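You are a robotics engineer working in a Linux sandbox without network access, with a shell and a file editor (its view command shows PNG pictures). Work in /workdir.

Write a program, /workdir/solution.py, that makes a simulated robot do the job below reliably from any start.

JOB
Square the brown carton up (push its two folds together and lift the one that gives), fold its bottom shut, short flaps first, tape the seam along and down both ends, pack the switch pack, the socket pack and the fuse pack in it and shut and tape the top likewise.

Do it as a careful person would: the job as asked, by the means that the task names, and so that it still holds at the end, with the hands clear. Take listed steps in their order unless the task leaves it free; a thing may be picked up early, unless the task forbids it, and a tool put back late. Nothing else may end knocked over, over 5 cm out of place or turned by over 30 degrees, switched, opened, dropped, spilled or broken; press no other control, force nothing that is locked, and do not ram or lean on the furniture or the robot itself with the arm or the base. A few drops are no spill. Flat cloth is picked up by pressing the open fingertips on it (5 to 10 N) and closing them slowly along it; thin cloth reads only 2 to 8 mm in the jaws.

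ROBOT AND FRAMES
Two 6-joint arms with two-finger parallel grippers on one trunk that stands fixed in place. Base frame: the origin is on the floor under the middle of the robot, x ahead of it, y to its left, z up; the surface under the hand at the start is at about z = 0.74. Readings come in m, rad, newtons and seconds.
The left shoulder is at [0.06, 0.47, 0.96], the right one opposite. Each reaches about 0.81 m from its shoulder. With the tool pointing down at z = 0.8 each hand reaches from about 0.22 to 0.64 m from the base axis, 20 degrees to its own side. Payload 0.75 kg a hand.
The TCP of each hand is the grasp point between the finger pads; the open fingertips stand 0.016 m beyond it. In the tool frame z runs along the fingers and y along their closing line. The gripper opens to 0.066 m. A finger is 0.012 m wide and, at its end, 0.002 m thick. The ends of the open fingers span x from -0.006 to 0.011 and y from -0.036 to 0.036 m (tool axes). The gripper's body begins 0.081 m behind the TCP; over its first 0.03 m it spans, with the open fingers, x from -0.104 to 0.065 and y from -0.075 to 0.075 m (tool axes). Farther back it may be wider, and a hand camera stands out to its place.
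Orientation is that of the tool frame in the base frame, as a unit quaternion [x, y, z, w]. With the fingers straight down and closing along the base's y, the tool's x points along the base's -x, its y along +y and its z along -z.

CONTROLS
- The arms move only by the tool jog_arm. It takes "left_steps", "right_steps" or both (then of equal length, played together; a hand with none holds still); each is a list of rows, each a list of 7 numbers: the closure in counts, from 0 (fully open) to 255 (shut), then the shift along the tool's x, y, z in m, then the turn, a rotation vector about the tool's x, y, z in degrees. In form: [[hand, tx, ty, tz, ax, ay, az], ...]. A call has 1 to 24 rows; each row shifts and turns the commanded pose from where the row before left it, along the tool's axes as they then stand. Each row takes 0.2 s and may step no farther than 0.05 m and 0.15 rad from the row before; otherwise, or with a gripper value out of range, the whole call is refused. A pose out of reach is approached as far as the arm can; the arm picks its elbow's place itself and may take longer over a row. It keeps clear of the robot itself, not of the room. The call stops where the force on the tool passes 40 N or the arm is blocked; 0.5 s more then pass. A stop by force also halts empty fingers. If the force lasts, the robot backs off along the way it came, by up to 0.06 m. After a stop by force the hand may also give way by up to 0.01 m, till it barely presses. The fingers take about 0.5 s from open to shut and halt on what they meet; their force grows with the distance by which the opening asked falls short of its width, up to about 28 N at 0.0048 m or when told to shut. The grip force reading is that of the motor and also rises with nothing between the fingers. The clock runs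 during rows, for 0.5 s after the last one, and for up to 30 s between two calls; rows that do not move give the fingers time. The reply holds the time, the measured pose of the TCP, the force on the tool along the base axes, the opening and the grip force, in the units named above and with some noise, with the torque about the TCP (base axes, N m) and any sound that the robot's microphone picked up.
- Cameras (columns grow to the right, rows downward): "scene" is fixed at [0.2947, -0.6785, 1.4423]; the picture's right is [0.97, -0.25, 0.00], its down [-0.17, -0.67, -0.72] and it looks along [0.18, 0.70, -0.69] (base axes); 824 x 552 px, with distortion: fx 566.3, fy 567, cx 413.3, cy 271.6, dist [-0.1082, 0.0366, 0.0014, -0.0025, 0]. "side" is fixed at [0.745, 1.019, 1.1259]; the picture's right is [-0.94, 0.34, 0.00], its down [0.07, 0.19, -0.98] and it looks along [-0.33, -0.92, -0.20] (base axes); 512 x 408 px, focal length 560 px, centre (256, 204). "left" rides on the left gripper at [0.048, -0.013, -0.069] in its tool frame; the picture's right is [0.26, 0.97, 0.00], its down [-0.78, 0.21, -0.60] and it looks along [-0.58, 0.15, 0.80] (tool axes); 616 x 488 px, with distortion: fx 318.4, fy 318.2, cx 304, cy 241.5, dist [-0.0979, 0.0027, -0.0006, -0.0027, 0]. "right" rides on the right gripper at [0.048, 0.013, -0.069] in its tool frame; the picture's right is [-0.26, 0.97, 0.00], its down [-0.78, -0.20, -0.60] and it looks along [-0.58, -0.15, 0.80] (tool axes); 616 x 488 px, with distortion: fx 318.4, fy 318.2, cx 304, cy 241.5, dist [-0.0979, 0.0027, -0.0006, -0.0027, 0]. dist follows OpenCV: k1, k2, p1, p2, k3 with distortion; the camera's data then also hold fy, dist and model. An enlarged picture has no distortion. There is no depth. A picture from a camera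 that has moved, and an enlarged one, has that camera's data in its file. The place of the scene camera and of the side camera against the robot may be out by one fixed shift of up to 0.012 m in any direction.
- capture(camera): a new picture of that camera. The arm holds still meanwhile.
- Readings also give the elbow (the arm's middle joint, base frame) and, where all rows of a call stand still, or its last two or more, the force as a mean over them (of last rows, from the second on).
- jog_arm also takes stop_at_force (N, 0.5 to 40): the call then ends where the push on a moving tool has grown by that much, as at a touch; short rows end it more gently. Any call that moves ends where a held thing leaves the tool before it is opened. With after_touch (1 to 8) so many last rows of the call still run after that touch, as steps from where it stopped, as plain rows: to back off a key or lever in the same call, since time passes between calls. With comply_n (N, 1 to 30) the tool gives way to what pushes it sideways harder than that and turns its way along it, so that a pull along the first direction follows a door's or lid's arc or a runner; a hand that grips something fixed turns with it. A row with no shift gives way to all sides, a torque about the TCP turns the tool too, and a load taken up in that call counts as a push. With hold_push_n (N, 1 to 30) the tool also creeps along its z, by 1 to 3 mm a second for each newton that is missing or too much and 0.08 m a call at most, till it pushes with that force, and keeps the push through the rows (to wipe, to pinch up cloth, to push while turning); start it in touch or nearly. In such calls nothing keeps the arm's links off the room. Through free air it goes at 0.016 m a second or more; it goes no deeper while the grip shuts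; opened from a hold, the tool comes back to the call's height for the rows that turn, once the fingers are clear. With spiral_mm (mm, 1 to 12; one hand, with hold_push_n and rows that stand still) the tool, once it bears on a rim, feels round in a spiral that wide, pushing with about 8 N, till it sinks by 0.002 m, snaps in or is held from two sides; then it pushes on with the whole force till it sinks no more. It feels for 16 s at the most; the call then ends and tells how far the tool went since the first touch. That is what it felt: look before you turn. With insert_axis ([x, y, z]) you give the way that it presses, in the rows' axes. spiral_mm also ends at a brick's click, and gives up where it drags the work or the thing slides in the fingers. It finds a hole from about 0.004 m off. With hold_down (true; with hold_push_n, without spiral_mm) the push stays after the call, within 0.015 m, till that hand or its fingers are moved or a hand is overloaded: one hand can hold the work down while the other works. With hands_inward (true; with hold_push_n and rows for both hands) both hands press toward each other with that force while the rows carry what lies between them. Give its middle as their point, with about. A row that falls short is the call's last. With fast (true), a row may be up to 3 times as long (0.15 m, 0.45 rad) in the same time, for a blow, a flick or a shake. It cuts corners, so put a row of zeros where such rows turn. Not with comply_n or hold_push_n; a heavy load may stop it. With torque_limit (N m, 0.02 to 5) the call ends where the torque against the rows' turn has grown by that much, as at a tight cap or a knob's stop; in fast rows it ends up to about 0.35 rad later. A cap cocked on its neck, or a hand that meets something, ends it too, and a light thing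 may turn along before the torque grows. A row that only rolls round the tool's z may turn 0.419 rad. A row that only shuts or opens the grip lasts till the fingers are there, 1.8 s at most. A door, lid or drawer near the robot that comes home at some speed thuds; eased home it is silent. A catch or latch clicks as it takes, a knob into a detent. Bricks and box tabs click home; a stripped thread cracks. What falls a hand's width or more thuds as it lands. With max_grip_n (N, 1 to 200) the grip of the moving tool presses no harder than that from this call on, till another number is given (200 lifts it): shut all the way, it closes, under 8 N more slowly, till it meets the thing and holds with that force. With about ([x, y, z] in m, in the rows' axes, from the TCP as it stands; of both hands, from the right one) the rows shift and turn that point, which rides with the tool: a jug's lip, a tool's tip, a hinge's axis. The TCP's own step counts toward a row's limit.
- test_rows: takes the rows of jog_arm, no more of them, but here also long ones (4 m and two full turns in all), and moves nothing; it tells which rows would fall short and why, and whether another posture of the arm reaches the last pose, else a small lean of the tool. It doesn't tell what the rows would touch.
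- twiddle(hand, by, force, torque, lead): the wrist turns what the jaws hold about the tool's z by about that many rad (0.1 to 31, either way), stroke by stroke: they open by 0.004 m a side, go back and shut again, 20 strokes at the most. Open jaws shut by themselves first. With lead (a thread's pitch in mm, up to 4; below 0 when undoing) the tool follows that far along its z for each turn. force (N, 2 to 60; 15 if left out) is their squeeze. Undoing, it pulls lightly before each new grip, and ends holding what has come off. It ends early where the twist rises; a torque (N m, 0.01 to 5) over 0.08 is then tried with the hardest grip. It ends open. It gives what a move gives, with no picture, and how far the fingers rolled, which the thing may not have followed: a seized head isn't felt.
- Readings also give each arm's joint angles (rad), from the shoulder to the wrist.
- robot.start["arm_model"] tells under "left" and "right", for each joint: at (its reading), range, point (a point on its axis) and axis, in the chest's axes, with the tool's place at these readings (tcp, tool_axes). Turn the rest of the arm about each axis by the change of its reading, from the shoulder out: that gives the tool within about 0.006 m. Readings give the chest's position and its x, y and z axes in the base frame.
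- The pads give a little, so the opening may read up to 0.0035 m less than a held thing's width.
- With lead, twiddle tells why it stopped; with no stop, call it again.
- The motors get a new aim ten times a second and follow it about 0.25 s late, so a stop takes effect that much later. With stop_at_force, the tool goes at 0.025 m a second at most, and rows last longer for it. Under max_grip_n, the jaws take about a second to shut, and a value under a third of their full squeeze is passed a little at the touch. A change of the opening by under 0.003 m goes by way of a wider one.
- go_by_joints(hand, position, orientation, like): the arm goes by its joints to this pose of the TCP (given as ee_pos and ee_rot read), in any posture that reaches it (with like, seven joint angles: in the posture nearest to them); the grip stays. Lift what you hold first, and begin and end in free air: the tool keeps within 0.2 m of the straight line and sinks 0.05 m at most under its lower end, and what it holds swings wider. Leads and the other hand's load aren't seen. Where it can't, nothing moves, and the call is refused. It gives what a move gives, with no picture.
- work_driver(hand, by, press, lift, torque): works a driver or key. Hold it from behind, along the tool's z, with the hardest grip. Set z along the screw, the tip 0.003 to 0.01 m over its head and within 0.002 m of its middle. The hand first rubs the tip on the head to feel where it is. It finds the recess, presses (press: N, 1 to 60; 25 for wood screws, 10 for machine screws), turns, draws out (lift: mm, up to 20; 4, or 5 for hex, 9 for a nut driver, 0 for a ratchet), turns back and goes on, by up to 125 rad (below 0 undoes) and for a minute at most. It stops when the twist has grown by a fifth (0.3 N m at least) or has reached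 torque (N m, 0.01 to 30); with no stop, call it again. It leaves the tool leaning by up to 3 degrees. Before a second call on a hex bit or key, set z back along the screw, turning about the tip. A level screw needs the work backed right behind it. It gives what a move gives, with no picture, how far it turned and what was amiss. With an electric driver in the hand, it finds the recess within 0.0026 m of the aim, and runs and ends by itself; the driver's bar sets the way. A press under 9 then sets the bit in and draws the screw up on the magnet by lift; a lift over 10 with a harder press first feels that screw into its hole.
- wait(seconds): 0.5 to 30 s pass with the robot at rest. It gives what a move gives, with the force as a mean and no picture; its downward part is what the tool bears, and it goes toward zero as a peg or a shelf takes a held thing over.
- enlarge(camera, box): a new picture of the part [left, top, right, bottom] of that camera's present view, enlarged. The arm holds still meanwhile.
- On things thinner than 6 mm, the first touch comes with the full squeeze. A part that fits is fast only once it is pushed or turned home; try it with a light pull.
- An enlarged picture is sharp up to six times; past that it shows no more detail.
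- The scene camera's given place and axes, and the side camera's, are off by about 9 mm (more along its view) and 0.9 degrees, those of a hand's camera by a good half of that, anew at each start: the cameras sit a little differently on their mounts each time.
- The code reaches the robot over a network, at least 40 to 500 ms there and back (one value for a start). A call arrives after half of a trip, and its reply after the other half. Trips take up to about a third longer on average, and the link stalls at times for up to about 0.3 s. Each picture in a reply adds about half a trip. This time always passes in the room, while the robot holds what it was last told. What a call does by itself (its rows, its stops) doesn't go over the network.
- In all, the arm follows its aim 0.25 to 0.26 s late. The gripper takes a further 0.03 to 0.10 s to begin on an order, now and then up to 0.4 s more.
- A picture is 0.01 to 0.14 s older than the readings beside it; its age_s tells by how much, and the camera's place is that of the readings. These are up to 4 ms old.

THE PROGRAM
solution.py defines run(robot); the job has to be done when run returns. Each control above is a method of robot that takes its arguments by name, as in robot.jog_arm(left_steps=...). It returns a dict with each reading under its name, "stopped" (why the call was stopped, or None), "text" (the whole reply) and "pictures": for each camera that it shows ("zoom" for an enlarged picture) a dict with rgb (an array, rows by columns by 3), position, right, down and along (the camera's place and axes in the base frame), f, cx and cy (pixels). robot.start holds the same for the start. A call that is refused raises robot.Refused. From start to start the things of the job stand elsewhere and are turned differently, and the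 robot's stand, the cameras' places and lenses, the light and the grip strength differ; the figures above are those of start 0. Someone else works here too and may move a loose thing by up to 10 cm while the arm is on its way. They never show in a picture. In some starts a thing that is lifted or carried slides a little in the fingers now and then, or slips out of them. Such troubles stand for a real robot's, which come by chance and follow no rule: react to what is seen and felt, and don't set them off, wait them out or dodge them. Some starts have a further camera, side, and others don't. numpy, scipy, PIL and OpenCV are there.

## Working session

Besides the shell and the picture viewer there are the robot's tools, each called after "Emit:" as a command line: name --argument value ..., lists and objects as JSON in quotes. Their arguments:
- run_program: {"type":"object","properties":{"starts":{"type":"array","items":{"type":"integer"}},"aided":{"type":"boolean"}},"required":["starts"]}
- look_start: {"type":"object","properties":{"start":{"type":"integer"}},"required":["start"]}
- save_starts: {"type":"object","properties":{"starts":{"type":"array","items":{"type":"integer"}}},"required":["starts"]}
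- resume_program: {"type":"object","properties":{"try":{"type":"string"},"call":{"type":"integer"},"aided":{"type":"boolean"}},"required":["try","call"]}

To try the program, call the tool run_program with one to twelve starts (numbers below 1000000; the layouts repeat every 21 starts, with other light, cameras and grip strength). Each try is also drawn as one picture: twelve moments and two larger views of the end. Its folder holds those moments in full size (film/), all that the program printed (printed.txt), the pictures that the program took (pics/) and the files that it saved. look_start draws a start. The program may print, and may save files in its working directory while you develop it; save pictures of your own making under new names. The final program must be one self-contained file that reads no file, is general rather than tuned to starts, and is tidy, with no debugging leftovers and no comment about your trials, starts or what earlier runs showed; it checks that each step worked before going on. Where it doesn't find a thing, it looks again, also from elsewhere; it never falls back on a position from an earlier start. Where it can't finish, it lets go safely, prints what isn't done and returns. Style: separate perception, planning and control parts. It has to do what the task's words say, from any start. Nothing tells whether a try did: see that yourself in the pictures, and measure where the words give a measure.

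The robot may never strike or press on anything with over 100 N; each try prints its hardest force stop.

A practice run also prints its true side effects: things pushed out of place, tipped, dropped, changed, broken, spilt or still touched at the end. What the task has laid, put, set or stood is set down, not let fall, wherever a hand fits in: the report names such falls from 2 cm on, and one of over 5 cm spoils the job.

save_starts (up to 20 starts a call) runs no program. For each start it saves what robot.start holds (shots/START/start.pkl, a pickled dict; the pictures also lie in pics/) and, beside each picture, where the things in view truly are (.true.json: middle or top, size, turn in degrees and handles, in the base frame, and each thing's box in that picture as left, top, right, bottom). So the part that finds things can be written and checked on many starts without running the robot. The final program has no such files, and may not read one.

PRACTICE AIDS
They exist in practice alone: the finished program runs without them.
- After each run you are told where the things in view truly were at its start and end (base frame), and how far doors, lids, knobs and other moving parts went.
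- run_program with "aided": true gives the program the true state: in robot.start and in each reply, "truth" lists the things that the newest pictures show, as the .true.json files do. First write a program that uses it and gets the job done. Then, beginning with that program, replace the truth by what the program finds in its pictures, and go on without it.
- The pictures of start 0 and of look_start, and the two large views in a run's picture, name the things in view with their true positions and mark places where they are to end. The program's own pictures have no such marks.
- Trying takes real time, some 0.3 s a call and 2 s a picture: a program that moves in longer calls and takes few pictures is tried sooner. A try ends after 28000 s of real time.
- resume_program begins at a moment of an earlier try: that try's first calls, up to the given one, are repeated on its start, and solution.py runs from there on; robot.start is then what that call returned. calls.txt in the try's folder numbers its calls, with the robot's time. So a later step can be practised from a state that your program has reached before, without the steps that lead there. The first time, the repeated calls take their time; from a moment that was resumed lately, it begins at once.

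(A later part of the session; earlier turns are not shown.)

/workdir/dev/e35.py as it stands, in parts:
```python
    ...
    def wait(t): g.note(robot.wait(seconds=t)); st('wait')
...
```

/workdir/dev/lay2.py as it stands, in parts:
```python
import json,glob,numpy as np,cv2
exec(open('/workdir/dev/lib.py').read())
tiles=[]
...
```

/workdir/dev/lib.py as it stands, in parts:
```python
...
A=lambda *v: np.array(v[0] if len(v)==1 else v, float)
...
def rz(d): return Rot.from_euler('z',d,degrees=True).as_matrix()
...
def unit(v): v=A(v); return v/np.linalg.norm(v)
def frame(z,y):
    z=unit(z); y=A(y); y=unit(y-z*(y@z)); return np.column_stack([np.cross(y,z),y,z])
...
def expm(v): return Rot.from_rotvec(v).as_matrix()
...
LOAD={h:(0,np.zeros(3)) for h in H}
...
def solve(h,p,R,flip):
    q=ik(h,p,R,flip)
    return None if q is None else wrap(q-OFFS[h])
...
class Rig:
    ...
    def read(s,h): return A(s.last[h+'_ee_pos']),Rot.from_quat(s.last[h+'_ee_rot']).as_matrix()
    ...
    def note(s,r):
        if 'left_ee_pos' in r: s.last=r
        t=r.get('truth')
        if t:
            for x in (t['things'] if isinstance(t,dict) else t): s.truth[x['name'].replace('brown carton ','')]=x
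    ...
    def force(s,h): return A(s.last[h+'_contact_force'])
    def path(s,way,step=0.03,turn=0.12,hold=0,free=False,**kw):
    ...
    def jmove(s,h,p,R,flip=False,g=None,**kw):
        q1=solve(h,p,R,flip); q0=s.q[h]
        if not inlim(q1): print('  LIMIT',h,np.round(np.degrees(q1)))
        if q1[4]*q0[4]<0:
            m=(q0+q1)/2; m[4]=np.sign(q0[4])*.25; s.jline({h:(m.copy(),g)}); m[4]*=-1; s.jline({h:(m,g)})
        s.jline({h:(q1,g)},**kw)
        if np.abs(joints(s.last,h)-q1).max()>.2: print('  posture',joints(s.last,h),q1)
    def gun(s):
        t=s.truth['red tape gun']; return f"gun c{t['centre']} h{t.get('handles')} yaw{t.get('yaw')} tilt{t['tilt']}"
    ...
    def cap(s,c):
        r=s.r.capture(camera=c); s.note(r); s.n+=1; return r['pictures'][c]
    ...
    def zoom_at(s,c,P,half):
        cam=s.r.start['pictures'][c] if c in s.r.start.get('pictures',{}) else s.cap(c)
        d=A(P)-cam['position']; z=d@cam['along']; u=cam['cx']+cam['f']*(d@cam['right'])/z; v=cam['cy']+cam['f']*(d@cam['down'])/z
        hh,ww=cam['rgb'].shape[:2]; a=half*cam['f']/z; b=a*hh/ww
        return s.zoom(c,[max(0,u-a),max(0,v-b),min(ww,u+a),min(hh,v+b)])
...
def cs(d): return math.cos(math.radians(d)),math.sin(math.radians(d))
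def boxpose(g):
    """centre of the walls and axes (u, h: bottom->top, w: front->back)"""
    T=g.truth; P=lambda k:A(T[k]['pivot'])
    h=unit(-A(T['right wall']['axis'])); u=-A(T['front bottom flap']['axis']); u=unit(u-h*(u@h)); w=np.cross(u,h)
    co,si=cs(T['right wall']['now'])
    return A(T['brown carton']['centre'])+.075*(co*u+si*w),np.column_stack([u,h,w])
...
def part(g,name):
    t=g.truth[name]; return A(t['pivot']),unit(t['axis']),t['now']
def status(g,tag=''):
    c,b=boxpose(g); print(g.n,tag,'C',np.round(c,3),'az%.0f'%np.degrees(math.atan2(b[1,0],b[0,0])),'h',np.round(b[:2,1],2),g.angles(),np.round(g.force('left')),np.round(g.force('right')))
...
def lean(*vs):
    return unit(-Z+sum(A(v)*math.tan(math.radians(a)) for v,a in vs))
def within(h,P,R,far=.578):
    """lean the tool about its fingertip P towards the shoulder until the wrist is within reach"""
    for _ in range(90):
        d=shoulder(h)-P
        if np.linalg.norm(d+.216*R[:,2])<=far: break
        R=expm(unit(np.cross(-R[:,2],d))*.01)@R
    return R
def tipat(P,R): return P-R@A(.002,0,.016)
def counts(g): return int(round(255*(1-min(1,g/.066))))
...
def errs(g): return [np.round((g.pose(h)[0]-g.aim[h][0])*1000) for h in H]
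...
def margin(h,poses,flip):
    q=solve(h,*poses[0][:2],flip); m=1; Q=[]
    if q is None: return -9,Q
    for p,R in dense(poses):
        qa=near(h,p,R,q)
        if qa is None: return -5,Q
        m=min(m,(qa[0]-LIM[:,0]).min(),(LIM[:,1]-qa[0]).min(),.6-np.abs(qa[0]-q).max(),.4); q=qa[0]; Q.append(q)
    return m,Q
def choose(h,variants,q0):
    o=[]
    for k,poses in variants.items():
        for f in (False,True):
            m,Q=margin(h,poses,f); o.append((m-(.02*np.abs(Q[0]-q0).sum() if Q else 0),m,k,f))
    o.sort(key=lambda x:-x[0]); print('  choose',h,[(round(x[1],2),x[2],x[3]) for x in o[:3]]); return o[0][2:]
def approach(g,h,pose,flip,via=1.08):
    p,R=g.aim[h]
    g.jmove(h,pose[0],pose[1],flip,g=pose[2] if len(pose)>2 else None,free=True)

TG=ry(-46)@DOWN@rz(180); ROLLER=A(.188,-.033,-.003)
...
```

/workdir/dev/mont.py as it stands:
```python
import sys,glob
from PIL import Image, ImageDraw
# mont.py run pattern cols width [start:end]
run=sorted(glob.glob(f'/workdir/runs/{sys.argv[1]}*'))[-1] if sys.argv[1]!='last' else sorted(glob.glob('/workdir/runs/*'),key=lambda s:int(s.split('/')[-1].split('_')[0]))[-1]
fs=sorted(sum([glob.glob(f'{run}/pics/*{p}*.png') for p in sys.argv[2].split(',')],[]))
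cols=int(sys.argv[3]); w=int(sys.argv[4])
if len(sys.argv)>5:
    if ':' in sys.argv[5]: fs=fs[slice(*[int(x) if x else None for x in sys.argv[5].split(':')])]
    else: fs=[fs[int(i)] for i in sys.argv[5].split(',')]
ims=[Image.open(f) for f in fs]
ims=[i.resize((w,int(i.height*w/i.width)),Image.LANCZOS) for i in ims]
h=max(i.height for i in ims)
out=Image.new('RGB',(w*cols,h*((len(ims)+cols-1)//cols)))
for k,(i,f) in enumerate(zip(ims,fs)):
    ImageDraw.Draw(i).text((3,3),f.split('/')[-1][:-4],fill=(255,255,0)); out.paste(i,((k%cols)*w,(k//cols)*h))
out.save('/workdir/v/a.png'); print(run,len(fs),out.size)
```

View /workdir/v/a.png

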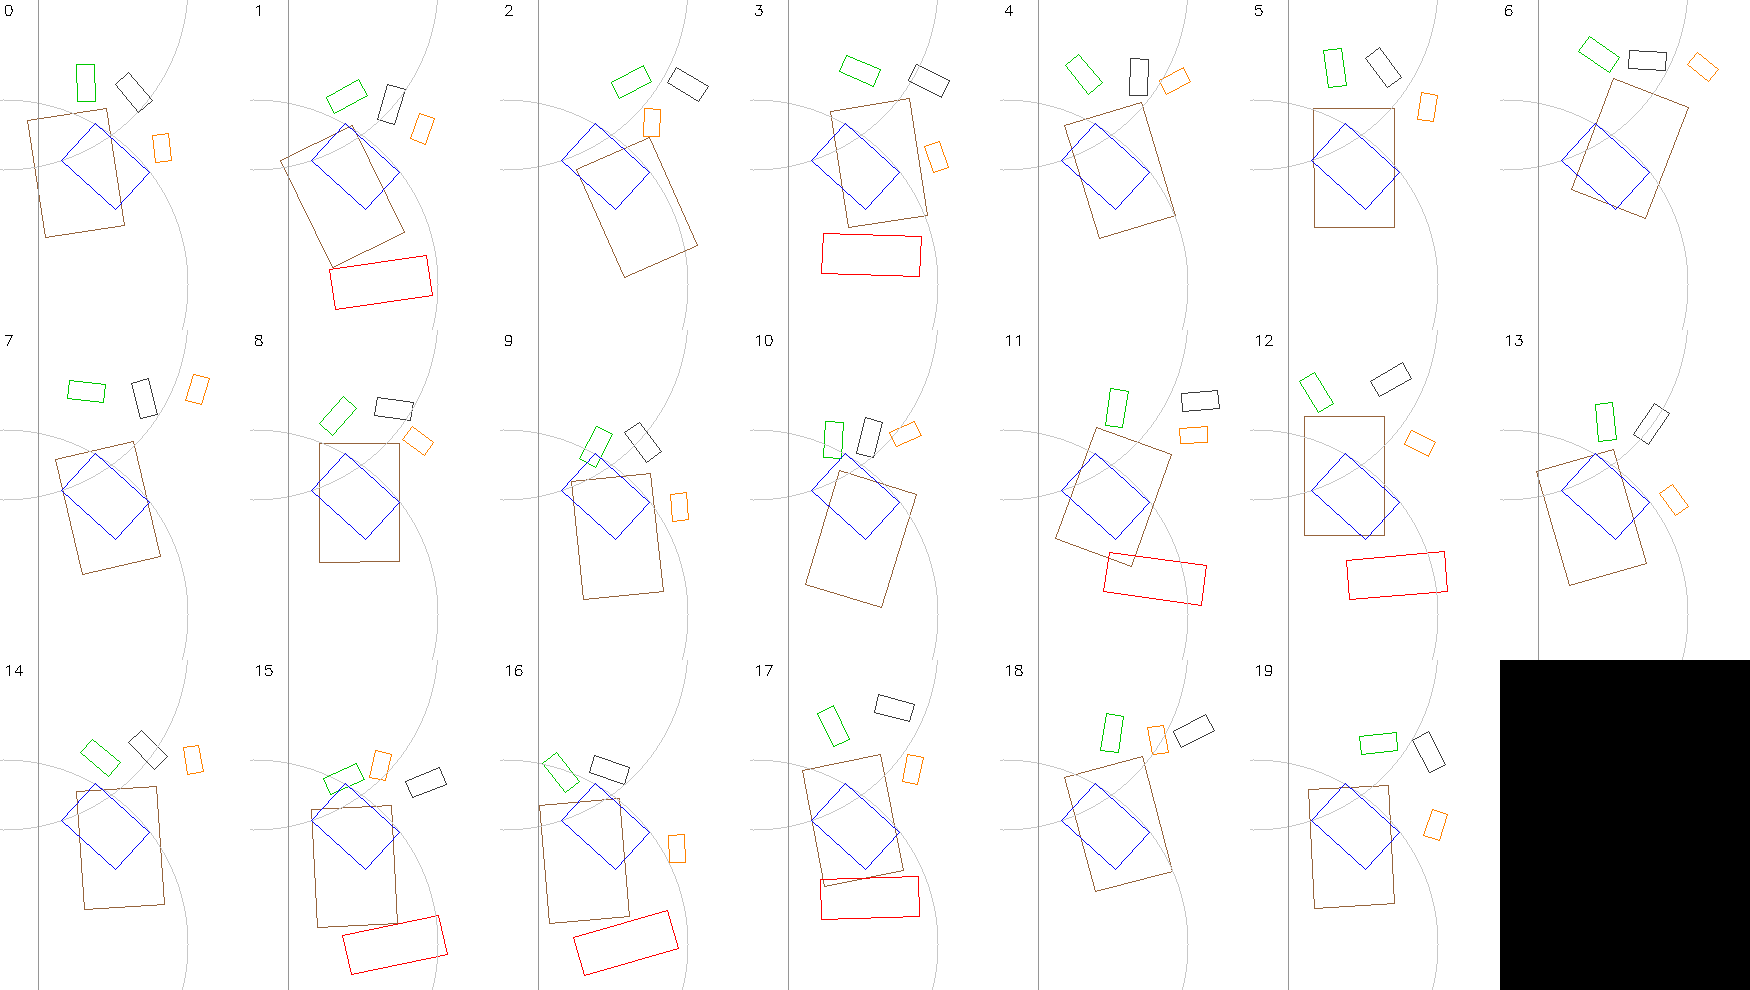

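```bash
cd /workdir
grep -h "red tape gun" -A12 runs/048_start19/pics/*right.true.json 2>/dev/null | head -30; cat runs/048_start19/printed.txt | head -20; cat dev/mk.sh
cat > dev/e37.py <<'E'
def clamp2(h,sy,C,u,roll,tilt,gap,dz=0,op=.066):
    n=u if h=='left' else -u; w=np.cross(Z,u)
    M=expm(u*math.radians(roll))
    R=expm(np.cross(n,-Z)*math.radians(tilt))@M@frame(n,sy*w)
    return C-n*gap+M@Z*dz-R@A(.002,0,.016),R,counts(op)
def run(robot):
    LOAD['right']=(.55,A(0,0,.2)+TG.T@A(.075,0,0))
    g=Rig(robot); g.cap('scene'); status(g)
    g.go('left',A(.3,.2,1.08),free=True)
    Rg=rz(1); gp=A(.488,-.426,.769)+Rg@A(.045,0,-.005); R=Rg@TG
    g.go('right',g.aim['right'][0]+A(0,0,.05),free=True)
    sy,f=choose('right',{1:[(gp+.2*Z,R),(gp,R)]},g.q['right'])
    g.jmove('right',gp+.22*Z,R,flip=f,free=True); g.go('right',gp+.03*Z,R,step=.02); print(g.gun(),g.force('right'))
    g.go('right',gp+.002*Z,R,step=.006); print(g.gun(),g.force('right'))
    LOAD['right']=(0,np.zeros(3))
    g.go('right',gp,R); print(g.gun(),g.force('right'))
    g.go('right',g=0); print(g.gun(),g.force('right'))
    g.go('right',gp+.15*Z,R,step=.02); print(g.gun()); g.cap('scene')
    C,B=boxpose(g); u=B[:,0]; az=np.degrees(math.atan2(u[1],u[0])); U=lambda a:rz(a)@A(1,0,0)
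    C1=A(.37,-.08,.95); C2=A(.37,-.10,.74+.0535); G=.1135; dz=-.015
    best=[]
    for sg in(1,-1):
        K=[[(C+.14*Z,u,0,30,.16,dz)],[(C,u,0,30,.13,dz)],[(C,u,0,30,G,dz)],[(C+.04*Z,u,0,30,G,dz),(C1,U(-85),0,0,G,dz)],[(C1,U(-85),sg*r,0,G,dz) for r in(45,90,135,180)],[(C2+.05*Z,U(-115),sg*180,35,G,dz)],[(C2-.002*Z,U(-115),sg*180,35,G,dz)],[(C2,U(-115),sg*180,35,.135,dz)],[(C2+.16*Z,U(-115),sg*180,35,.14,dz)]]
        m={h:max((margin(h,[clamp2(h,sy,*k) for ks in K for k in ks],f)[0],sy,f) for sy in(1,-1) for f in(False,True)) for h in H}
        print(sg,m); best.append((min(v[0] for v in m.values()),sg,K,m))
    _,sg,K,m=max(best,key=lambda b:b[0])
    if _<0: return
    for h in H: approach(g,h,clamp2(h,m[h][1],*K[0][0]),m[h][2])
    def go(keys,**kw):
        g.path({h:[clamp2(h,m[h][1],*k) for k in keys] for h in H},**kw); status(g); print('    ',errs(g))
    hi=dict(hands_inward=True,hold_push_n=3)
    go(K[1],free=True); go(K[2],step=.008); go(K[2],hold=8,**hi)
    go(K[3],**hi); go(K[4],**hi); go(K[5],**hi); go(K[6],step=.008,**hi); go(K[7],step=.01); go(K[8],free=True)
    g.zoom_at('scene',C,.28)
    for k in ('switch pack','socket pack','fuse pack'): print(g.truth[k])
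E
cat > dev/t3.py <<'E'
exec(open('/workdir/dev/lib.py').read()); s=open('/workdir/dev/e37.py').read(); exec(s[:s.index('def run')])
U=lambda a:rz(a)@A(1,0,0); C=A(.4,-.099,.866); u=U(-40); G=.1135; dz=-.015
for C1,a1,a2,t2 in ((A(.37,-.08,.95),-85,-115,35),(A(.37,-.08,.95),-75,-115,35),(A(.37,-.08,.95),-90,-90,35),(A(.33,-.05,.95),-90,-110,35),(A(.37,-.08,1.0),-90,-115,35)):
  C2=A(.37,-.10,.7935)
  for sg in(1,-1):
    K=[[(C+.14*Z,u,0,30,.16,dz)],[(C,u,0,30,.13,dz)],[(C,u,0,30,G,dz)],[(C+.04*Z,u,0,30,G,dz),(C1,U(a1),0,0,G,dz)],[(C1,U(a1),sg*r,0,G,dz) for r in(45,90,135,180)],[(C2+.05*Z,U(a2),sg*180,t2,G,dz)],[(C2-.002*Z,U(a2),sg*180,t2,G,dz)],[(C2,U(a2),sg*180,t2,.135,dz)],[(C2+.16*Z,U(a2),sg*180,t2,.14,dz)]]
    print(C1,a1,a2,sg,{h:max((round(float(margin(h,[clamp2(h,sy,*k) for ks in K for k in ks],f)[0]),2),sy,f) for sy in(1,-1) for f in(False,True)) for h in H})
E
python3 dev/t3.py
```

```text
1  C [ 0.399 -0.098  0.866] az-41 h [-0. -0.] bbf=53 fbf=52 ftf=1 lbf=88 ltf=1 rbf=88 rtf=-1 rw=92 [-8. 11. -4.] [ 0.  0. -4.]
  settle left [ 4. -1. -1.] [ 0.  0. -0.]
  choose right [(np.float64(-0.43), 1, True), (np.float64(-0.43), 1, False)]
  settle right [-1. -1.  5.] [-0. -1. -2.]
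[  8.  10. 123. 108.  -6.  74.]
  UNREACH right [ 0.533  -0.4252  0.764 ] [  8.  33. 124.   9. -25. 174.] [  8.  31. 124.  10. -23. 173.]
[12]  r p[ 0.5335 -0.4272  0.7719] e[ 0.5 -2.  -0.1] er[-0.1 -0.1 -0.3] F[-5.2  0.3  4.6] w0.066 g0.1
  gun t_eff 46 tool-y in G [ 0.01 -1.    0.  ] roller in G [ 0.188 -0.03  -0.003] w 0.066 [-5.2  0.3  4.6]
  gun t_eff 46 tool-y in G [ 0. -1.  0.] roller in G [ 0.188 -0.032 -0.003] w 0.0218 [-3.9  0.5  2.6]
[16] lift r p[ 0.5301 -0.4274  0.9531] e[ -2.9  -2.2 -10.9] er[-0.1  1.4 -0.2] F[  1.7  -0.5 -11.6] w0.0218 g33.1
  gun t_eff 46 tool-y in G [ 0.01 -1.   -0.  ] roller in G [ 0.188 -0.033 -0.003] w 0.0218 [  1.7  -0.5 -11.6]
  choose right [(0.4, 1, False), (np.float64(-5.55), 1, True)]
[ 22.  11.  69.  16.  58. -33.]
[21]  r p[ 0.5482 -0.2296  1.1422] e[  2.   -1.7 -10. ] er[-0.3  1.3 -0.3] F[-10.8  -5.  -10.8] w0.0218 g32.8
  gun t_eff 47 tool-y in G [ 0.02 -1.    0.  ] roller in G [ 0.181 -0.028 -0.006] w 0.0218 [-10.8  -5.  -10.8]
#!/bin/bash
cd /workdir; cat dev/lib.py "$@" > solution.py; python3 -m py_compile solution.py
[ 0.37 -0.08  0.95] -85 -115 1 {'left': (0.27, 1, True), 'right': (-9.0, 1, True)}
[ 0.37 -0.08  0.95] -85 -115 -1 {'left': (-5.55, -1, True), 'right': (-9.0, 1, True)}
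[ 0.37 -0.08  0.95] -75 -115 1 {'left': (0.16, 1, True), 'right': (-9.0, 1, True)}
[ 0.37 -0.08  0.95] -75 -115 -1 {'left': (-5.58, 1, True), 'right': (-9.0, 1, True)}
[ 0.37 -0.08  0.95] -90 -90 1 {'left': (0.26, 1, True), 'right': (-9.0, 1, True)}
[ 0.37 -0.08  0.95] -90 -90 -1 {'left': (-5.54, -1, True), 'right': (-9.0, 1, True)}
[ 0.33 -0.05  0.95] -90 -110 1 {'left': (0.27, 1, True), 'right': (-9.0, 1, True)}
[ 0.33 -0.05  0.95] -90 -110 -1 {'left': (-5.55, -1, True), 'right': (-9.0, 1, True)}
[ 0.37 -0.08  1.  ] -90 -115 1 {'left': (0.27, 1, True), 'right': (-9.0, 1, True)}
[ 0.37 -0.08  1.  ] -90 -115 -1 {'left': (-5.52, -1, True), 'right': (-9.0, 1, True)}
```

```bash
cd /workdir; cat > dev/t3.py <<'E'
exec(open('/workdir/dev/lib.py').read()); s=open('/workdir/dev/e37.py').read(); exec(s[:s.index('def run')])
U=lambda a:rz(a)@A(1,0,0); C=A(.4,-.099,.866); u=U(-40); G=.1135; dz=-.015
C1=A(.36,-.08,.95);C2=A(.37,-.10,.7935)
for h in H:
 for sg in(1,-1):
  for sy in (1,-1):
    K=[(C+.1*Z,u,0,40,.13,dz),(C,u,0,35,G,dz),(C1*.5+.5*C,U(-62),0,15,G,dz),(C1,U(-85),0,0,G,dz),(C1,U(-85),sg*90,0,G,dz),(C1,U(-85),sg*180,0,G,dz),(C2+.08*Z,U(-100),sg*180,20,G,dz),(C2,U(-115),sg*180,35,G,dz),(C2+.12*Z,U(-115),sg*180,35,.14,dz)]
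    if sg==1:
      print(h,sg,sy)
      for k in K:
        q=solve(h,*clamp2(h,sy,*k)[:2],False); print('   ',None if q is None else np.round(np.degrees(q)))
E
python3 dev/t3.py
```

```text
left 1 1
    [ 71.  14. 104. -53.  29.  75.]
    [ 71.  28. 108. -99.  26. 123.]
    [  57.   23.  127. -179.   45.  180.]
    [  37.   28.  120.  135.   68. -160.]
    [ 36.  27. 118. 133.  67. 114.]
    [ 37.  24. 121. 134.  66.  24.]
    [33. 36. 96. 97. 58. 48.]
    [33. 53. 69. 68. 64. 64.]
    [31. 41. 68. 63. 73. 76.]
left 1 -1
    [  72.   14.  105.  -54.   29. -104.]
    [  71.   28.  109. -100.   27.  -55.]
    [  57.   24.  127. -179.   45.   -0.]
    [ 37.  29. 120. 135.  69.  20.]
    [ 36.  28. 118. 132.  67. -66.]
    [  37.   23.  121.  134.   65. -155.]
    [  34.   36.   96.   97.   57. -131.]
    [  34.   53.   69.   68.   64. -115.]
    [  31.   41.   67.   63.   73. -104.]
right 1 1
    None
    [ 19.  65.  35.  45. 107.  62.]
    [12. 43. 86. 65. 91. 48.]
    [ 12.  28. 124.  92.  86.  28.]
    [ 11.  26. 120.  92.  86. -57.]
    [  12.   22.  124.   92.   85. -146.]
    [  14.   14.  140.  100.   61. -153.]
    [  31.   18.  149.  136.   43. -169.]
    [  26.  -15.  149.   92.   30. -120.]
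right 1 -1
    None
    [  19.   65.   36.   45.  107. -118.]
    [  13.   43.   86.   66.   91. -132.]
    [  12.   27.  124.   92.   86. -151.]
    [ 11.  26. 121.  92.  86. 123.]
    [ 12.  22. 124.  92.  85.  33.]
    [ 14.  15. 140. 100.  61.  26.]
    [ 30.  19. 149. 136.  44.  10.]
    [ 26. -14. 150.  93.  30.  58.]
```

```bash
cd /workdir; python3 - <<'E'
s=open('dev/e37.py').read()
s=s.replace("K=[[(C+.14*Z,u,0,30,.16,dz)],[(C,u,0,30,.13,dz)],[(C,u,0,30,G,dz)],[(C+.04*Z,u,0,30,G,dz),(C1,U(-85),0,0,G,dz)]","K=[[(C+.1*Z,u,0,55,.135,dz)],[(C,u,0,50,.128,dz)],[(C,u,0,50,G,dz)],[(C+.03*Z,u,0,50,G,dz),(C1,U(-85),0,0,G,dz)]")
s=s.replace("(C2+.16*Z,U(-115),sg*180,35,.14,dz)","(C2+.14*Z,U(-115),sg*180,35,.135,dz)")
open('dev/e37.py','w').write(s)
E
dev/mk.sh dev/e37.py
```

```text
(no output)
```

Emit:
resume_program --try "053_start19" --call 198 --aided true

```text
start 19: the program ran to its end; ended at 423 s after 13 calls; force stops 0; side effects: none; picture: runs/054_start19/film.png
truly, at the start (base frame, m): brown carton middle [0.363, -0.089, 0.742], turned -87.0 degrees; switch pack middle [0.452, 0.159, 0.757], turned -175.0 degrees; brown carton inside top [0.318, -0.091, 0.818], turned -87.0 degrees; socket pack middle [0.61, 0.132, 0.759], turned 118.0 degrees; fuse pack middle [0.63, -0.096, 0.757], turned 72.0 degrees; brown carton back wall middle [0.371, -0.238, 0.751], turned to 178.0 degrees (shut 90.0, open 0.0); brown carton right wall middle [0.373, -0.274, 0.744], turned to 2.0 degrees (shut 90.0, open 0.0); brown carton back bottom flap middle [0.282, -0.243, 0.751], turned to 0.0 degrees (shut 90.0, open 0.0); brown carton back top flap middle [0.46, -0.234, 0.751], turned to 0.0 degrees (shut 90.0, open 0.0); brown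 carton right bottom flap middle [0.288, -0.278, 0.744], turned to -0.0 degrees (shut 90.0, open 0.0); brown carton right top flap middle [0.458, -0.269, 0.744], turned to -0.0 degrees (shut 90.0, open 0.0); brown carton left wall middle [0.361, -0.054, 0.748], turned to 2.0 degrees (shut 90.0, open 0.0); brown carton front bottom flap middle [0.274, -0.094, 0.742], turned to 0.0 degrees (shut 90.0, open 0.0); brown carton front top flap middle [0.452, -0.084, 0.742], turned to 0.0 degrees (shut 90.0, open 0.0); brown carton left bottom flap middle [0.276, -0.058, 0.748], turned to 0.0 degrees (shut 90.0, open 0.0); brown carton left top flap middle [0.446, -0.049, 0.748], turned to 0.0 degrees (shut 90.0, open 0.0)
truly, at the end (base frame, m): brown carton middle [0.352, -0.159, 0.866], turned -40.0 degrees; switch pack middle [0.452, 0.159, 0.757], turned -175.0 degrees; brown carton inside top [0.402, -0.1, 0.911], turned -40.0 degrees; socket pack middle [0.61, 0.132, 0.759], turned 118.0 degrees; fuse pack middle [0.63, -0.096, 0.757], turned 72.0 degrees; red tape gun middle [0.589, -0.411, 0.769], turned 0.0 degrees; brown carton right wall middle [0.486, -0.171, 0.866], turned to 91.6 degrees (shut 90.0, open 0.0); brown carton right bottom flap middle [0.456, -0.147, 0.913], turned to 89.9 degrees (shut 90.0, open 0.0); brown carton right top flap middle [0.486, -0.171, 0.782], turned to -1.1 degrees (shut 90.0, open 0.0); brown carton left bottom flap middle [0.345, -0.05, 0.913], turned to 89.9 degrees (shut 90.0, open 0.0); brown carton left wall middle [0.315, -0.026, 0.866], turned to 91.6 degrees (shut 90.0, open 0.0); brown carton back bottom flap middle [0.424, -0.068, 0.917], turned to 90.2 degrees (shut 90.0, open 0.0); brown carton front bottom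 flap middle [0.377, -0.129, 0.917], turned to 90.2 degrees (shut 90.0, open 0.0); brown carton back wall middle [0.448, -0.039, 0.866], turned to 88.4 degrees (shut 90.0, open 0.0); brown carton front top flap middle [0.352, -0.158, 0.778], turned to 0.7 degrees (shut 90.0, open 0.0); brown carton left top flap middle [0.316, -0.027, 0.782], turned to 1.0 degrees (shut 90.0, open 0.0)
truly, parts that move: brown carton back wall turns from 90 (shut) to 0 (open) degrees: 178 at the start, 88.4 to 178 on the way, 88.4 at the end; brown carton right wall turns from 90 (shut) to 0 (open) degrees: 2 at the start, 2 to 91.6 on the way, 91.6 at the end; brown carton back bottom flap turns from 90 (shut) to 0 (open) degrees: 0 at the start, 0 to 90.3 on the way, 90.2 at the end; brown carton back top flap turns from 90 (shut) to 0 (open) degrees: 0 at the start, -1.1 to 0 on the way, -0 at the end; brown carton right bottom flap turns from 90 (shut) to 0 (open) degrees: -0 at the start, -0 to 90 on the way, 89.9 at the end; brown carton right top flap turns from 90 (shut) to 0 (open) degrees: -0 at the start, -1.1 to -0 on the way, -1.1 at the end; brown carton left wall turns from 90 (shut) to 0 (open) degrees: 2 at the start, 2 to 91.6 on the way, 91.6 at the end; brown carton front bottom flap turns from 90 (shut) to 0 (open) degrees: 0 at the start, 0 to 90.3 on the way, 90.2 at the end
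1  C [ 0.399 -0.101  0.866] az-41 h [-0. -0.] bbf=90 fbf=90 lbf=90 ltf=1 rbf=90 rtf=-1 rw=92 [ 4. -4. -2.] [  2. -15. -10.]
  settle left [-2.  0.  6.] [ 0.  1. -3.]
  UNREACH right [0.1758 0.0797 1.1957] None [ 96.  38.  27. -58.  94.  15.]
  settle right [-0.  3. -3.] [-0.  3. -4.]
  choose right [(np.float64(-0.47), 1, False), (np.float64(-0.47), 1, True)]
gun c[0.582, -0.412, 0.788] h[[0.489, -0.43, 0.797]] yaw0.0 tilt6 [-6.3  0.5  1.2]
gun c[0.588, -0.412, 0.769] h[[0.495, -0.429, 0.769]] yaw0.0 tilt0 [-6.9 -0.9  4.5]
gun c[0.589, -0.411, 0.769] h[[0.495, -0.429, 0.769]] yaw0.0 tilt0 [-8.1 -0.8  9.7]
gun c[0.589, -0.411, 0.769] h[[0.495, -0.429, 0.769]] yaw0.0 tilt0 [-0.3  0.3  2.4]
gun c[0.589, -0.411, 0.769] h[[0.495, -0.429, 0.769]] yaw0.0 tilt0
1 {'left': (np.float64(-0.34818836462447955), 1, True), 'right': (np.float64(0.06936051032860036), 1, False)}
-1 {'left': (np.float64(-2.1887011143055815), -1, False), 'right': (np.float64(0.25063868838353254), -1, False)}
```

```bash
cd /workdir
tail -2 runs/054_start19/calls.txt
cat > dev/e38.py <<'E'
def clamp2(h,sy,C,u,roll,tilt,gap,dz=0,op=.066):
    n=u if h=='left' else -u; w=np.cross(Z,u); tilt=tilt*(.6 if h=='left' else 1)
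    M=expm(u*math.radians(roll))
    R=expm(np.cross(n,-Z)*math.radians(tilt))@M@frame(n,sy*w)
    return C-n*gap+M@Z*dz-R@A(.002,0,.016),R,counts(op)
def splay(g,names,Rf,K):
    C,B=boxpose(g); u=B[:,0]
    PN={h:part(g,n)[0] for h,n in zip(H,names)}
    d=unit((PN['right']-PN['left'])*A(1,1,0))
    def pose(h,sy,th,r,tilt,off=.004):
        n=d if h=='left' else -d
        c,s=cs(th); tip=PN[h]+r*(c*Z+s*n)-off*(s*Z-c*n)
        R=within(h,tip,frame(Rf(h,n,u,tilt),sy*n)); return tipat(tip,R),R,255
    SY={}
    for h in H:
        SY[h],f=choose(h,{sy:[pose(h,sy,*k) for ks in K for k in ks] for sy in(1,-1)},g.q[h])
        approach(g,h,pose(h,SY[h],*K[0][0]),f)
    for i,ks in enumerate(K[1:]):
        g.path({h:[pose(h,SY[h],*k) for k in ks] for h in H},step=.01); status(g,ks[-1][0])
        if i==len(K)-3: g.note(g.r.wait(seconds=6))
def run(robot):
    g=Rig(robot); g.cap('scene'); status(g)
    C,B=boxpose(g); u=B[:,0]; az=np.degrees(math.atan2(u[1],u[0])); U=lambda a:rz(a)@A(1,0,0)
    C1=A(.37,-.08,.95); C2=A(.38,-.09,.74+.0535); G=.1135; dz=-.015
    best=[]
    for sg in(1,-1):
        K=[[(C+.1*Z,u,0,55,.135,dz)],[(C,u,0,50,.128,dz)],[(C,u,0,50,G,dz)],[(C+.03*Z,u,0,50,G,dz),(C1,U(-85),0,0,G,dz)],[(C1,U(-85),sg*r,0,G,dz) for r in(45,90,135,180)],[(C2+.05*Z,U(-44),sg*180,42,G,dz)],[(C2-.002*Z,U(-44),sg*180,42,G,dz)],[(C2,U(-44),sg*180,42,.13,dz)],[(C2+.14*Z,U(-44),sg*180,55,.15,dz)]]
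        m={h:max((margin(h,[clamp2(h,sy,*k) for ks in K for k in ks],f)[0],sy,f) for sy in(1,-1) for f in(False,True)) for h in H}
        print(sg,m); best.append((min(v[0] for v in m.values()),sg,K,m))
    _,sg,K,m=max(best,key=lambda b:b[0])
    if _<0: return
    for h in H: approach(g,h,clamp2(h,m[h][1],*K[0][0]),m[h][2])
    def go(keys,**kw):
        g.path({h:[clamp2(h,m[h][1],*k) for k in keys] for h in H},**kw); status(g); print('    ',errs(g))
    hi=dict(hands_inward=True,hold_push_n=3)
    go(K[1],free=True); go(K[2],step=.008); go(K[2],hold=8,**hi)
    go(K[3],**hi); go(K[4],**hi); go(K[5],**hi); go(K[6],step=.008,**hi); go(K[7],step=.01); go(K[8],free=True)
    g.zoom_at('scene',C,.28)
    splay(g,('left top flap','right top flap'),lambda h,n,u,t:lean((n,t)),[[(15,.12,20)],[(15,.06,20)],[(0,.06,20),(-30,.06,22),(-60,.06,25)],[(-90,.06,25),(-105,.06,25)],[(-60,.09,25),(-10,.13,25)]])
    splay(g,('back top flap','front top flap'),lambda h,n,u,t:lean((n,t)) if h=='right' else lean((n,t-15),(u,30)),[[(15,.12,25)],[(15,.062,25)],[(0,.06,25),(-30,.06,25)],[(-60,.06,25)],[(-30,.09,25),(0,.13,25)]])
    g.zoom_at('scene',C,.28)
    for k in ('switch pack','socket pack','fuse pack','left top flap','front top flap','left bottom flap'): print(g.truth[k])
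E
cat > dev/t3.py <<'E'
exec(open('/workdir/dev/lib.py').read()); s=open('/workdir/dev/e38.py').read(); exec(s[:s.index('def run')])
U=lambda a:rz(a)@A(1,0,0); C=A(.4,-.1,.866); u=U(-41)
import textwrap
exec(textwrap.dedent(s[s.index('    C1=A'):s.index('    _,sg,K')]))
E
python3 dev/t3.py; dev/mk.sh dev/e38.py
```

```text
210 422.7 s jog_arm
211 423.1 s capture
1 {'left': (np.float64(-5.475822703842288), -1, False), 'right': (np.float64(0.23908699490983287), 1, False)}
-1 {'left': (np.float64(-5.564141447963783), -1, True), 'right': (np.float64(0.2284709735638193), -1, False)}
```

```bash
cd /workdir; python3 - <<'E'
s=open('dev/e38.py').read()
s=s.replace("""    M=expm(u*math.radians(roll))
    R=expm(np.cross(n,-Z)*math.radians(tilt))@M@frame(n,sy*w)
""","""    M=expm(u*math.radians(roll))
    R=M@expm(u*math.radians(sy[1]))@expm(np.cross(n,-Z)*math.radians(tilt*(1 if abs(roll)<90 else -1)))@frame(n,sy[0]*w)
""").replace("for sy in(1,-1) for f in(False,True)) for h in H}","for sy in[(a,b) for a in(1,-1) for b in((0,) if h=='right' else (-35,-20,0,20,35))] for f in(False,True)) for h in H}").replace("(.6 if h=='left' else 1)","(.8 if h=='left' else 1)").replace("dz=-.015","dz=-.01")
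open('dev/e38.py','w').write(s)
E
python3 dev/t3.py; dev/mk.sh dev/e38.py
```

```text
1 {'left': (np.float64(0.13962872982844798), (-1, 35), True), 'right': (np.float64(0.2298230735714133), (1, 0), False)}
-1 {'left': (np.float64(0.09333773618419405), (1, 35), True), 'right': (np.float64(0.21911289430508218), (-1, 0), False)}
```

Emit:
resume_program --try "054_start19" --call 211 --aided true

```text
start 19: the program ran to its end; ended at 524 s after 38 calls; force stops 1, the hardest at 40 N; side effects: none; picture: runs/055_start19/film.png
truly, at the start (base frame, m): brown carton middle [0.363, -0.089, 0.742], turned -87.0 degrees; switch pack middle [0.452, 0.159, 0.757], turned -175.0 degrees; brown carton inside top [0.318, -0.091, 0.818], turned -87.0 degrees; socket pack middle [0.61, 0.132, 0.759], turned 118.0 degrees; fuse pack middle [0.63, -0.096, 0.757], turned 72.0 degrees; brown carton back wall middle [0.371, -0.238, 0.751], turned to 178.0 degrees (shut 90.0, open 0.0); brown carton right wall middle [0.373, -0.274, 0.744], turned to 2.0 degrees (shut 90.0, open 0.0); brown carton back bottom flap middle [0.282, -0.243, 0.751], turned to 0.0 degrees (shut 90.0, open 0.0); brown carton back top flap middle [0.46, -0.234, 0.751], turned to 0.0 degrees (shut 90.0, open 0.0); brown carton right bottom flap middle [0.288, -0.278, 0.744], turned to -0.0 degrees (shut 90.0, open 0.0); brown carton right top flap middle [0.458, -0.269, 0.744], turned to -0.0 degrees (shut 90.0, open 0.0); brown carton left wall middle [0.361, -0.054, 0.748], turned to 2.0 degrees (shut 90.0, open 0.0); brown carton front bottom flap middle [0.274, -0.094, 0.742], turned to 0.0 degrees (shut 90.0, open 0.0); brown carton front top flap middle [0.452,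 -0.084, 0.742], turned to 0.0 degrees (shut 90.0, open 0.0); brown carton left bottom flap middle [0.276, -0.058, 0.748], turned to 0.0 degrees (shut 90.0, open 0.0); brown carton left top flap middle [0.446, -0.049, 0.748], turned to 0.0 degrees (shut 90.0, open 0.0)
truly, at the end (base frame, m): brown carton middle [0.438, -0.06, 0.792], turned -40.0 degrees; switch pack middle [0.452, 0.159, 0.757], turned -175.0 degrees; brown carton inside top [0.388, -0.118, 0.748], turned -40.0 degrees; socket pack middle [0.61, 0.132, 0.759], turned 118.0 degrees; fuse pack middle [0.63, -0.096, 0.757], turned 72.0 degrees; brown carton back top flap middle [0.325, -0.185, 0.878], turned to -23.7 degrees (shut 90.0, open 0.0); brown carton front top flap middle [0.448, -0.047, 0.878], turned to -24.9 degrees (shut 90.0, open 0.0); brown carton back wall middle [0.335, -0.174, 0.792], turned to 88.4 degrees (shut 90.0, open 0.0); brown carton left top flap middle [0.276, -0.022, 0.858], turned to -59.8 degrees (shut 90.0, open 0.0); brown carton right top flap middle [0.496, -0.211, 0.859], turned to -57.9 degrees (shut 90.0, open 0.0); brown carton left wall middle [0.301, -0.044, 0.792], turned to 91.6 degrees (shut 90.0, open 0.0); brown carton right wall middle [0.471, -0.189, 0.792], turned to 91.6 degrees (shut 90.0, open 0.0); brown carton back bottom flap middle [0.36, -0.145, 0.742], turned to 90.0 degrees (shut 90.0, open 0.0); brown carton left bottom flap middle [0.329, -0.07, 0.745], turned to 89.8 degrees (shut 90.0, open 0.0); brown carton front bottom flap middle [0.413, -0.089, 0.742], turned to 90.1 degrees (shut 90.0, open 0.0); brown carton right bottom flap middle [0.443, -0.164, 0.745], turned to 89.8 degrees (shut 90.0, open 0.0)
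truly, parts that move: brown carton back wall turns from 90 (shut) to 0 (open) degrees: 178 at the start, 88.4 to 178 on the way, 88.4 at the end; brown carton right wall turns from 90 (shut) to 0 (open) degrees: 2 at the start, 2 to 91.6 on the way, 91.6 at the end; brown carton back bottom flap turns from 90 (shut) to 0 (open) degrees: 0 at the start, 0 to 90.2 on the way, 90 at the end; brown carton back top flap turns from 90 (shut) to 0 (open) degrees: 0 at the start, -44.5 to 0 on the way, -23.7 at the end; brown carton right bottom flap turns from 90 (shut) to 0 (open) degrees: -0 at the start, -0 to 89.9 on the way, 89.8 at the end; brown carton right top flap turns from 90 (shut) to 0 (open) degrees: -0 at the start, -99.9 to -0 on the way, -57.9 at the end; brown carton left wall turns from 90 (shut) to 0 (open) degrees: 2 at the start, 2 to 91.6 on the way, 91.6 at the end; brown carton front bottom flap turns from 90 (shut) to 0 (open) degrees: 0 at the start, 0 to 90.2 on the way, 90.1 at the end
0.38), 1, False), (np.float64(0.22), -1, False), (np.float64(0.06), -1, True)]
26 15 C [ 0.385 -0.109  0.792] az-43 h [-0. -0.] bbf=90 fbf=90 ftf=1 lbf=90 rbf=90 rtf=-1 rw=92 [  6. -12.   0.] [1. 2. 4.]
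27 -60 C [ 0.387 -0.107  0.792] az-42 h [-0. -0.] bbf=90 fbf=90 ftf=1 lbf=90 ltf=-49 rbf=90 rtf=-50 rw=92 [  7. -10.  -1.] [-15.  -3.   2.]
28 -105 C [ 0.388 -0.107  0.792] az-41 h [-0. -0.] bbf=90 fbf=90 ftf=1 lbf=90 ltf=-101 rbf=90 rtf=-98 rw=92 [ 1. -0.  5.] [0. 1. 6.]
29 -10 C [ 0.388 -0.108  0.792] az-42 h [-0. -0.] bbf=90 fbf=90 ftf=1 lbf=90 ltf=-60 rbf=90 rtf=-58 rw=92 [-4.  9. -3.] [ 1.  1. -4.]
  choose left [(np.float64(0.28), -1, False), (np.float64(0.27), 1, False), (np.float64(0.27), -1, True)]
  choose right [(np.float64(0.38), 1, False), (np.float64(0.38), -1, False), (np.float64(-0.05), -1, True)]
32 15 C [ 0.388 -0.108  0.792] az-42 h [-0. -0.] bbf=90 fbf=90 ftf=1 lbf=90 ltf=-60 rbf=90 rtf=-58 rw=92 [-4. 14. -0.] [ -9. -10.  -1.]
33 -30 C [ 0.401 -0.102  0.792] az-38 h [-0. -0.] bbf=90 btf=-20 fbf=90 ftf=-15 lbf=90 ltf=-60 rbf=90 rtf=-58 rw=92 [4. 4. 4.] [-15. -15.   2.]
34 -60 C [ 0.4   -0.101  0.792] az-39 h [-0. -0.] bbf=90 btf=-42 fbf=90 ftf=-45 lbf=90 ltf=-60 rbf=90 rtf=-58 rw=92 [ 1. 13.  6.] [-1. -1.  7.]
35 0 C [ 0.388 -0.116  0.792] az-41 h [-0. -0.] bbf=90 btf=-24 fbf=90 ftf=-25 lbf=90 ltf=-60 rbf=90 rtf=-58 rw=92 [ 1. -5. -4.] [-1. -0. -4.]
{'name': 'switch pack', 'centre': [0.452, 0.159, 0.757], 'size': [0.115, 0.056, 0.034], 'yaw': -175.0, 'tilt': 0, 'foot_top_z': [0.74, 0.774]}
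{'name': 'socket pack', 'centre': [0.61, 0.132, 0.759], 'size': [0.115, 0.056, 0.038], 'yaw': 118.0, 'tilt': 0, 'foot_top_z': [0.74, 0.778]}
{'name': 'fuse pack', 'centre': [0.63, -0.096, 0.757], 'size': [0.085, 0.05, 0.034], 'yaw': 72.0, 'tilt': 0, 'foot_top_z': [0.74, 0.774]}
{'name': 'brown carton left top flap', 'centre': [0.276, -0.022, 0.858], 'handles': [[0.257, -0.005, 0.873]], 'moves': 'turns', 'axis': [0.67, 0.74, 0.0], 'pivot': [0.301, -0.044, 0.839], 'now': -59.8, 'shut_open': [90.0, 0.0]}
{'name': 'brown carton front top flap', 'centre': [0.448, -0.047, 0.878], 'handles': [[0.456, -0.038, 0.905]], 'moves': 'turns', 'axis': [0.76, -0.65, 0.0], 'pivot': [0.438, -0.06, 0.843], 'now': -24.9, 'shut_open': [90.0, 0.0]}
{'name': 'brown carton left bottom flap', 'centre': [0.329, -0.07, 0.745], 'handles': [[0.335, -0.108, 0.745]], 'moves': 'turns', 'axis': [-0.67, -0.74, 0.0], 'pivot': [0.301, -0.044, 0.746], 'now': 89.8, 'shut_open': [90.0, 0.0]}
```

```bash
cd /workdir; head -c 3500 runs/055_start19/printed.txt; python3 dev/mont.py last zoom 2 700
```

```text
1  C [ 0.399 -0.101  0.866] az-41 h [-0. -0.] bbf=90 fbf=90 ftf=1 lbf=90 ltf=1 rbf=90 rtf=-1 rw=92 [-0.  1.  1.] [ 1. -2. -2.]
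1 {'left': (np.float64(0.13962872982844798), (-1, 35), True), 'right': (np.float64(0.2298230735714133), (1, 0), False)}
-1 {'left': (np.float64(0.09333773618419405), (1, 35), True), 'right': (np.float64(0.21911289430508218), (-1, 0), False)}
  settle left [-2. -2. -2.] [-0.  0. -1.]
  settle right [-0.  1.  9.] [ -0.   2. -14.]
9  C [ 0.399 -0.101  0.866] az-41 h [-0. -0.] bbf=90 fbf=90 ftf=1 lbf=90 ltf=1 rbf=90 rtf=-1 rw=92 [-1. -2.  3.] [-6. -2.  1.]
     [array([-1.,  0., -1.]), array([-2.,  0., -3.])]
10  C [ 0.4   -0.109  0.866] az-43 h [-0. -0.] bbf=90 fbf=90 ftf=1 lbf=90 ltf=1 rbf=90 rtf=-1 rw=92 [-5. 13.  4.] [20.  5. -3.]
     [array([-5., -0., -0.]), array([ 5., -8., -2.])]
11  C [ 0.4   -0.111  0.866] az-43 h [-0. -0.] bbf=90 fbf=90 ftf=1 lbf=90 ltf=1 rbf=90 rtf=-1 rw=92 [-7. 12.  4.] [20.  3. -3.]
     [array([-4., -2., -0.]), array([ 5., -9., -2.])]
12  C [ 0.375 -0.088  0.945] az-89 h [-0.16 -0.  ] bbf=90 fbf=90 ftf=1 lbf=90 ltf=1 rbf=90 rtf=-1 rw=92 [-6.  8.  3.] [ 7. -5. -5.]
     [array([ 6., -2., -3.]), array([ 7., -7.,  0.])]
14  C [ 0.391 -0.081  0.949] az-85 h [0.18 0.08] bbf=90 fbf=90 ftf=1 lbf=90 ltf=1 rbf=90 rtf=-1 rw=92 [ 7.  5. -6.] [ 6. -8. -5.]
     [array([19.,  3., -6.]), array([ 3., -1.,  0.])]
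15  C [ 0.387 -0.094  0.844] az-40 h [0.26 0.26] bbf=90 fbf=90 ftf=1 lbf=90 ltf=1 rbf=90 rtf=-1 rw=92 [-3. 10.  2.] [-11.  -8.   1.]
     [array([ 1.,  2., -1.]), array([  4., -10.,  -0.])]
  STOP stopped in row 7 (left hand): the force on the tool passed its limit at 40 N (the readings are from after the stop) (hand on the robot's body); the commanded pose is now the measured one
16  C [ 0.391 -0.106  0.81 ] az-44 h [0.17 0.13] bbf=90 fbf=90 ftf=1 lbf=90 ltf=1 rbf=90 rtf=-1 rw=92 [ 4. -6. -9.] [ 3.  0. -2.]
     [array([0., 0., 0.]), array([0., 0., 0.])]
17  C [ 0.385 -0.109  0.792] az-43 h [-0. -0.] bbf=90 fbf=90 ftf=1 lbf=90 ltf=1 rbf=90 rtf=-1 rw=92 [ 5. -8. -5.] [-7. -4. -0.]
     [array([ 18., -11.,  25.]), array([ 1.,  0., 13.])]
  settle left [  6. -11.  33.] [ 0.  0. -0.]
  settle right [-2. -1. 15.] [ 0. -1.  1.]
20  C [ 0.385 -0.109  0.792] az-43 h [-0. -0.] bbf=90 fbf=90 ftf=1 lbf=90 ltf=1 rbf=90 rtf=-1 rw=92 [-1. -0.  3.] [-15.  -6.  -3.]
     [array([ 0.,  0., -1.]), array([ 0., -1.,  1.])]
  choose left [(0.4, 1, False), (0.4, -1, False), (np.float64(-0.04), -1, True)]
  choose right [(np.float64(0.38), 1, False), (np.float64(0.22), -1, False), (np.float64(0.06), -1, True)]
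26 15 C [ 0.385 -0.109  0.792] az-43 h [-0. -0.] bbf=90 fbf=90 ftf=1 lbf=90 rbf=90 rtf=-1 rw=92 [  6. -12.   0.] [1. 2. 4.]
27 -60 C [ 0.387 -0.107  0.792] az-42 h [-0. -0.] bbf=90 fbf=90 ftf=1 lbf=90 ltf=-49 rbf=90 rtf=-50 rw=92 [  7. -10.  -1.] [-15.  -3.   2.]
28 -105 C [ 0.388 -0.107  0.792] az-41 h [-0. -0.] bbf=90 fbf=90 ftf=1 lbf=90 ltf=-101 rbf=90 rtf=-98 rw=92 [ 1. -0.  5.] [0. 1. 6.]
29 -10 C [ 0.388 -0.108  0.792] az-42 h [-0. -0.] bbf=90 fbf=90 ftf=1 lbf=90 ltf=-60 rbf=90 rtf=-58 rw=92 [-4.  9. -3.] [ 1.  1. -4.]
  choose left [(np.float64(0.28), -1, False), (np.float64(0.27), 1, False), (np.float64(0.27), -1, True)]
  choose right [(np.float64(0.38), 1, False), (np.float64(0.38), -1, False), (np.float64(-0.05), -1, True)]
32 15 C [ 0.388 -0.108  0.792] az-42 h [-0. -0.] bbf=90 fbf=90 ftf=1 lbf=90 ltf=-60 rbf=90 rtf=-58 rw=92 [-4. 14. -0.] [ -9. -10.  -1.]
33 -30 C [ 0.401 -0.102  0.792] az-38 h/workdir/runs/055_start19 2 (1400, 466)
```

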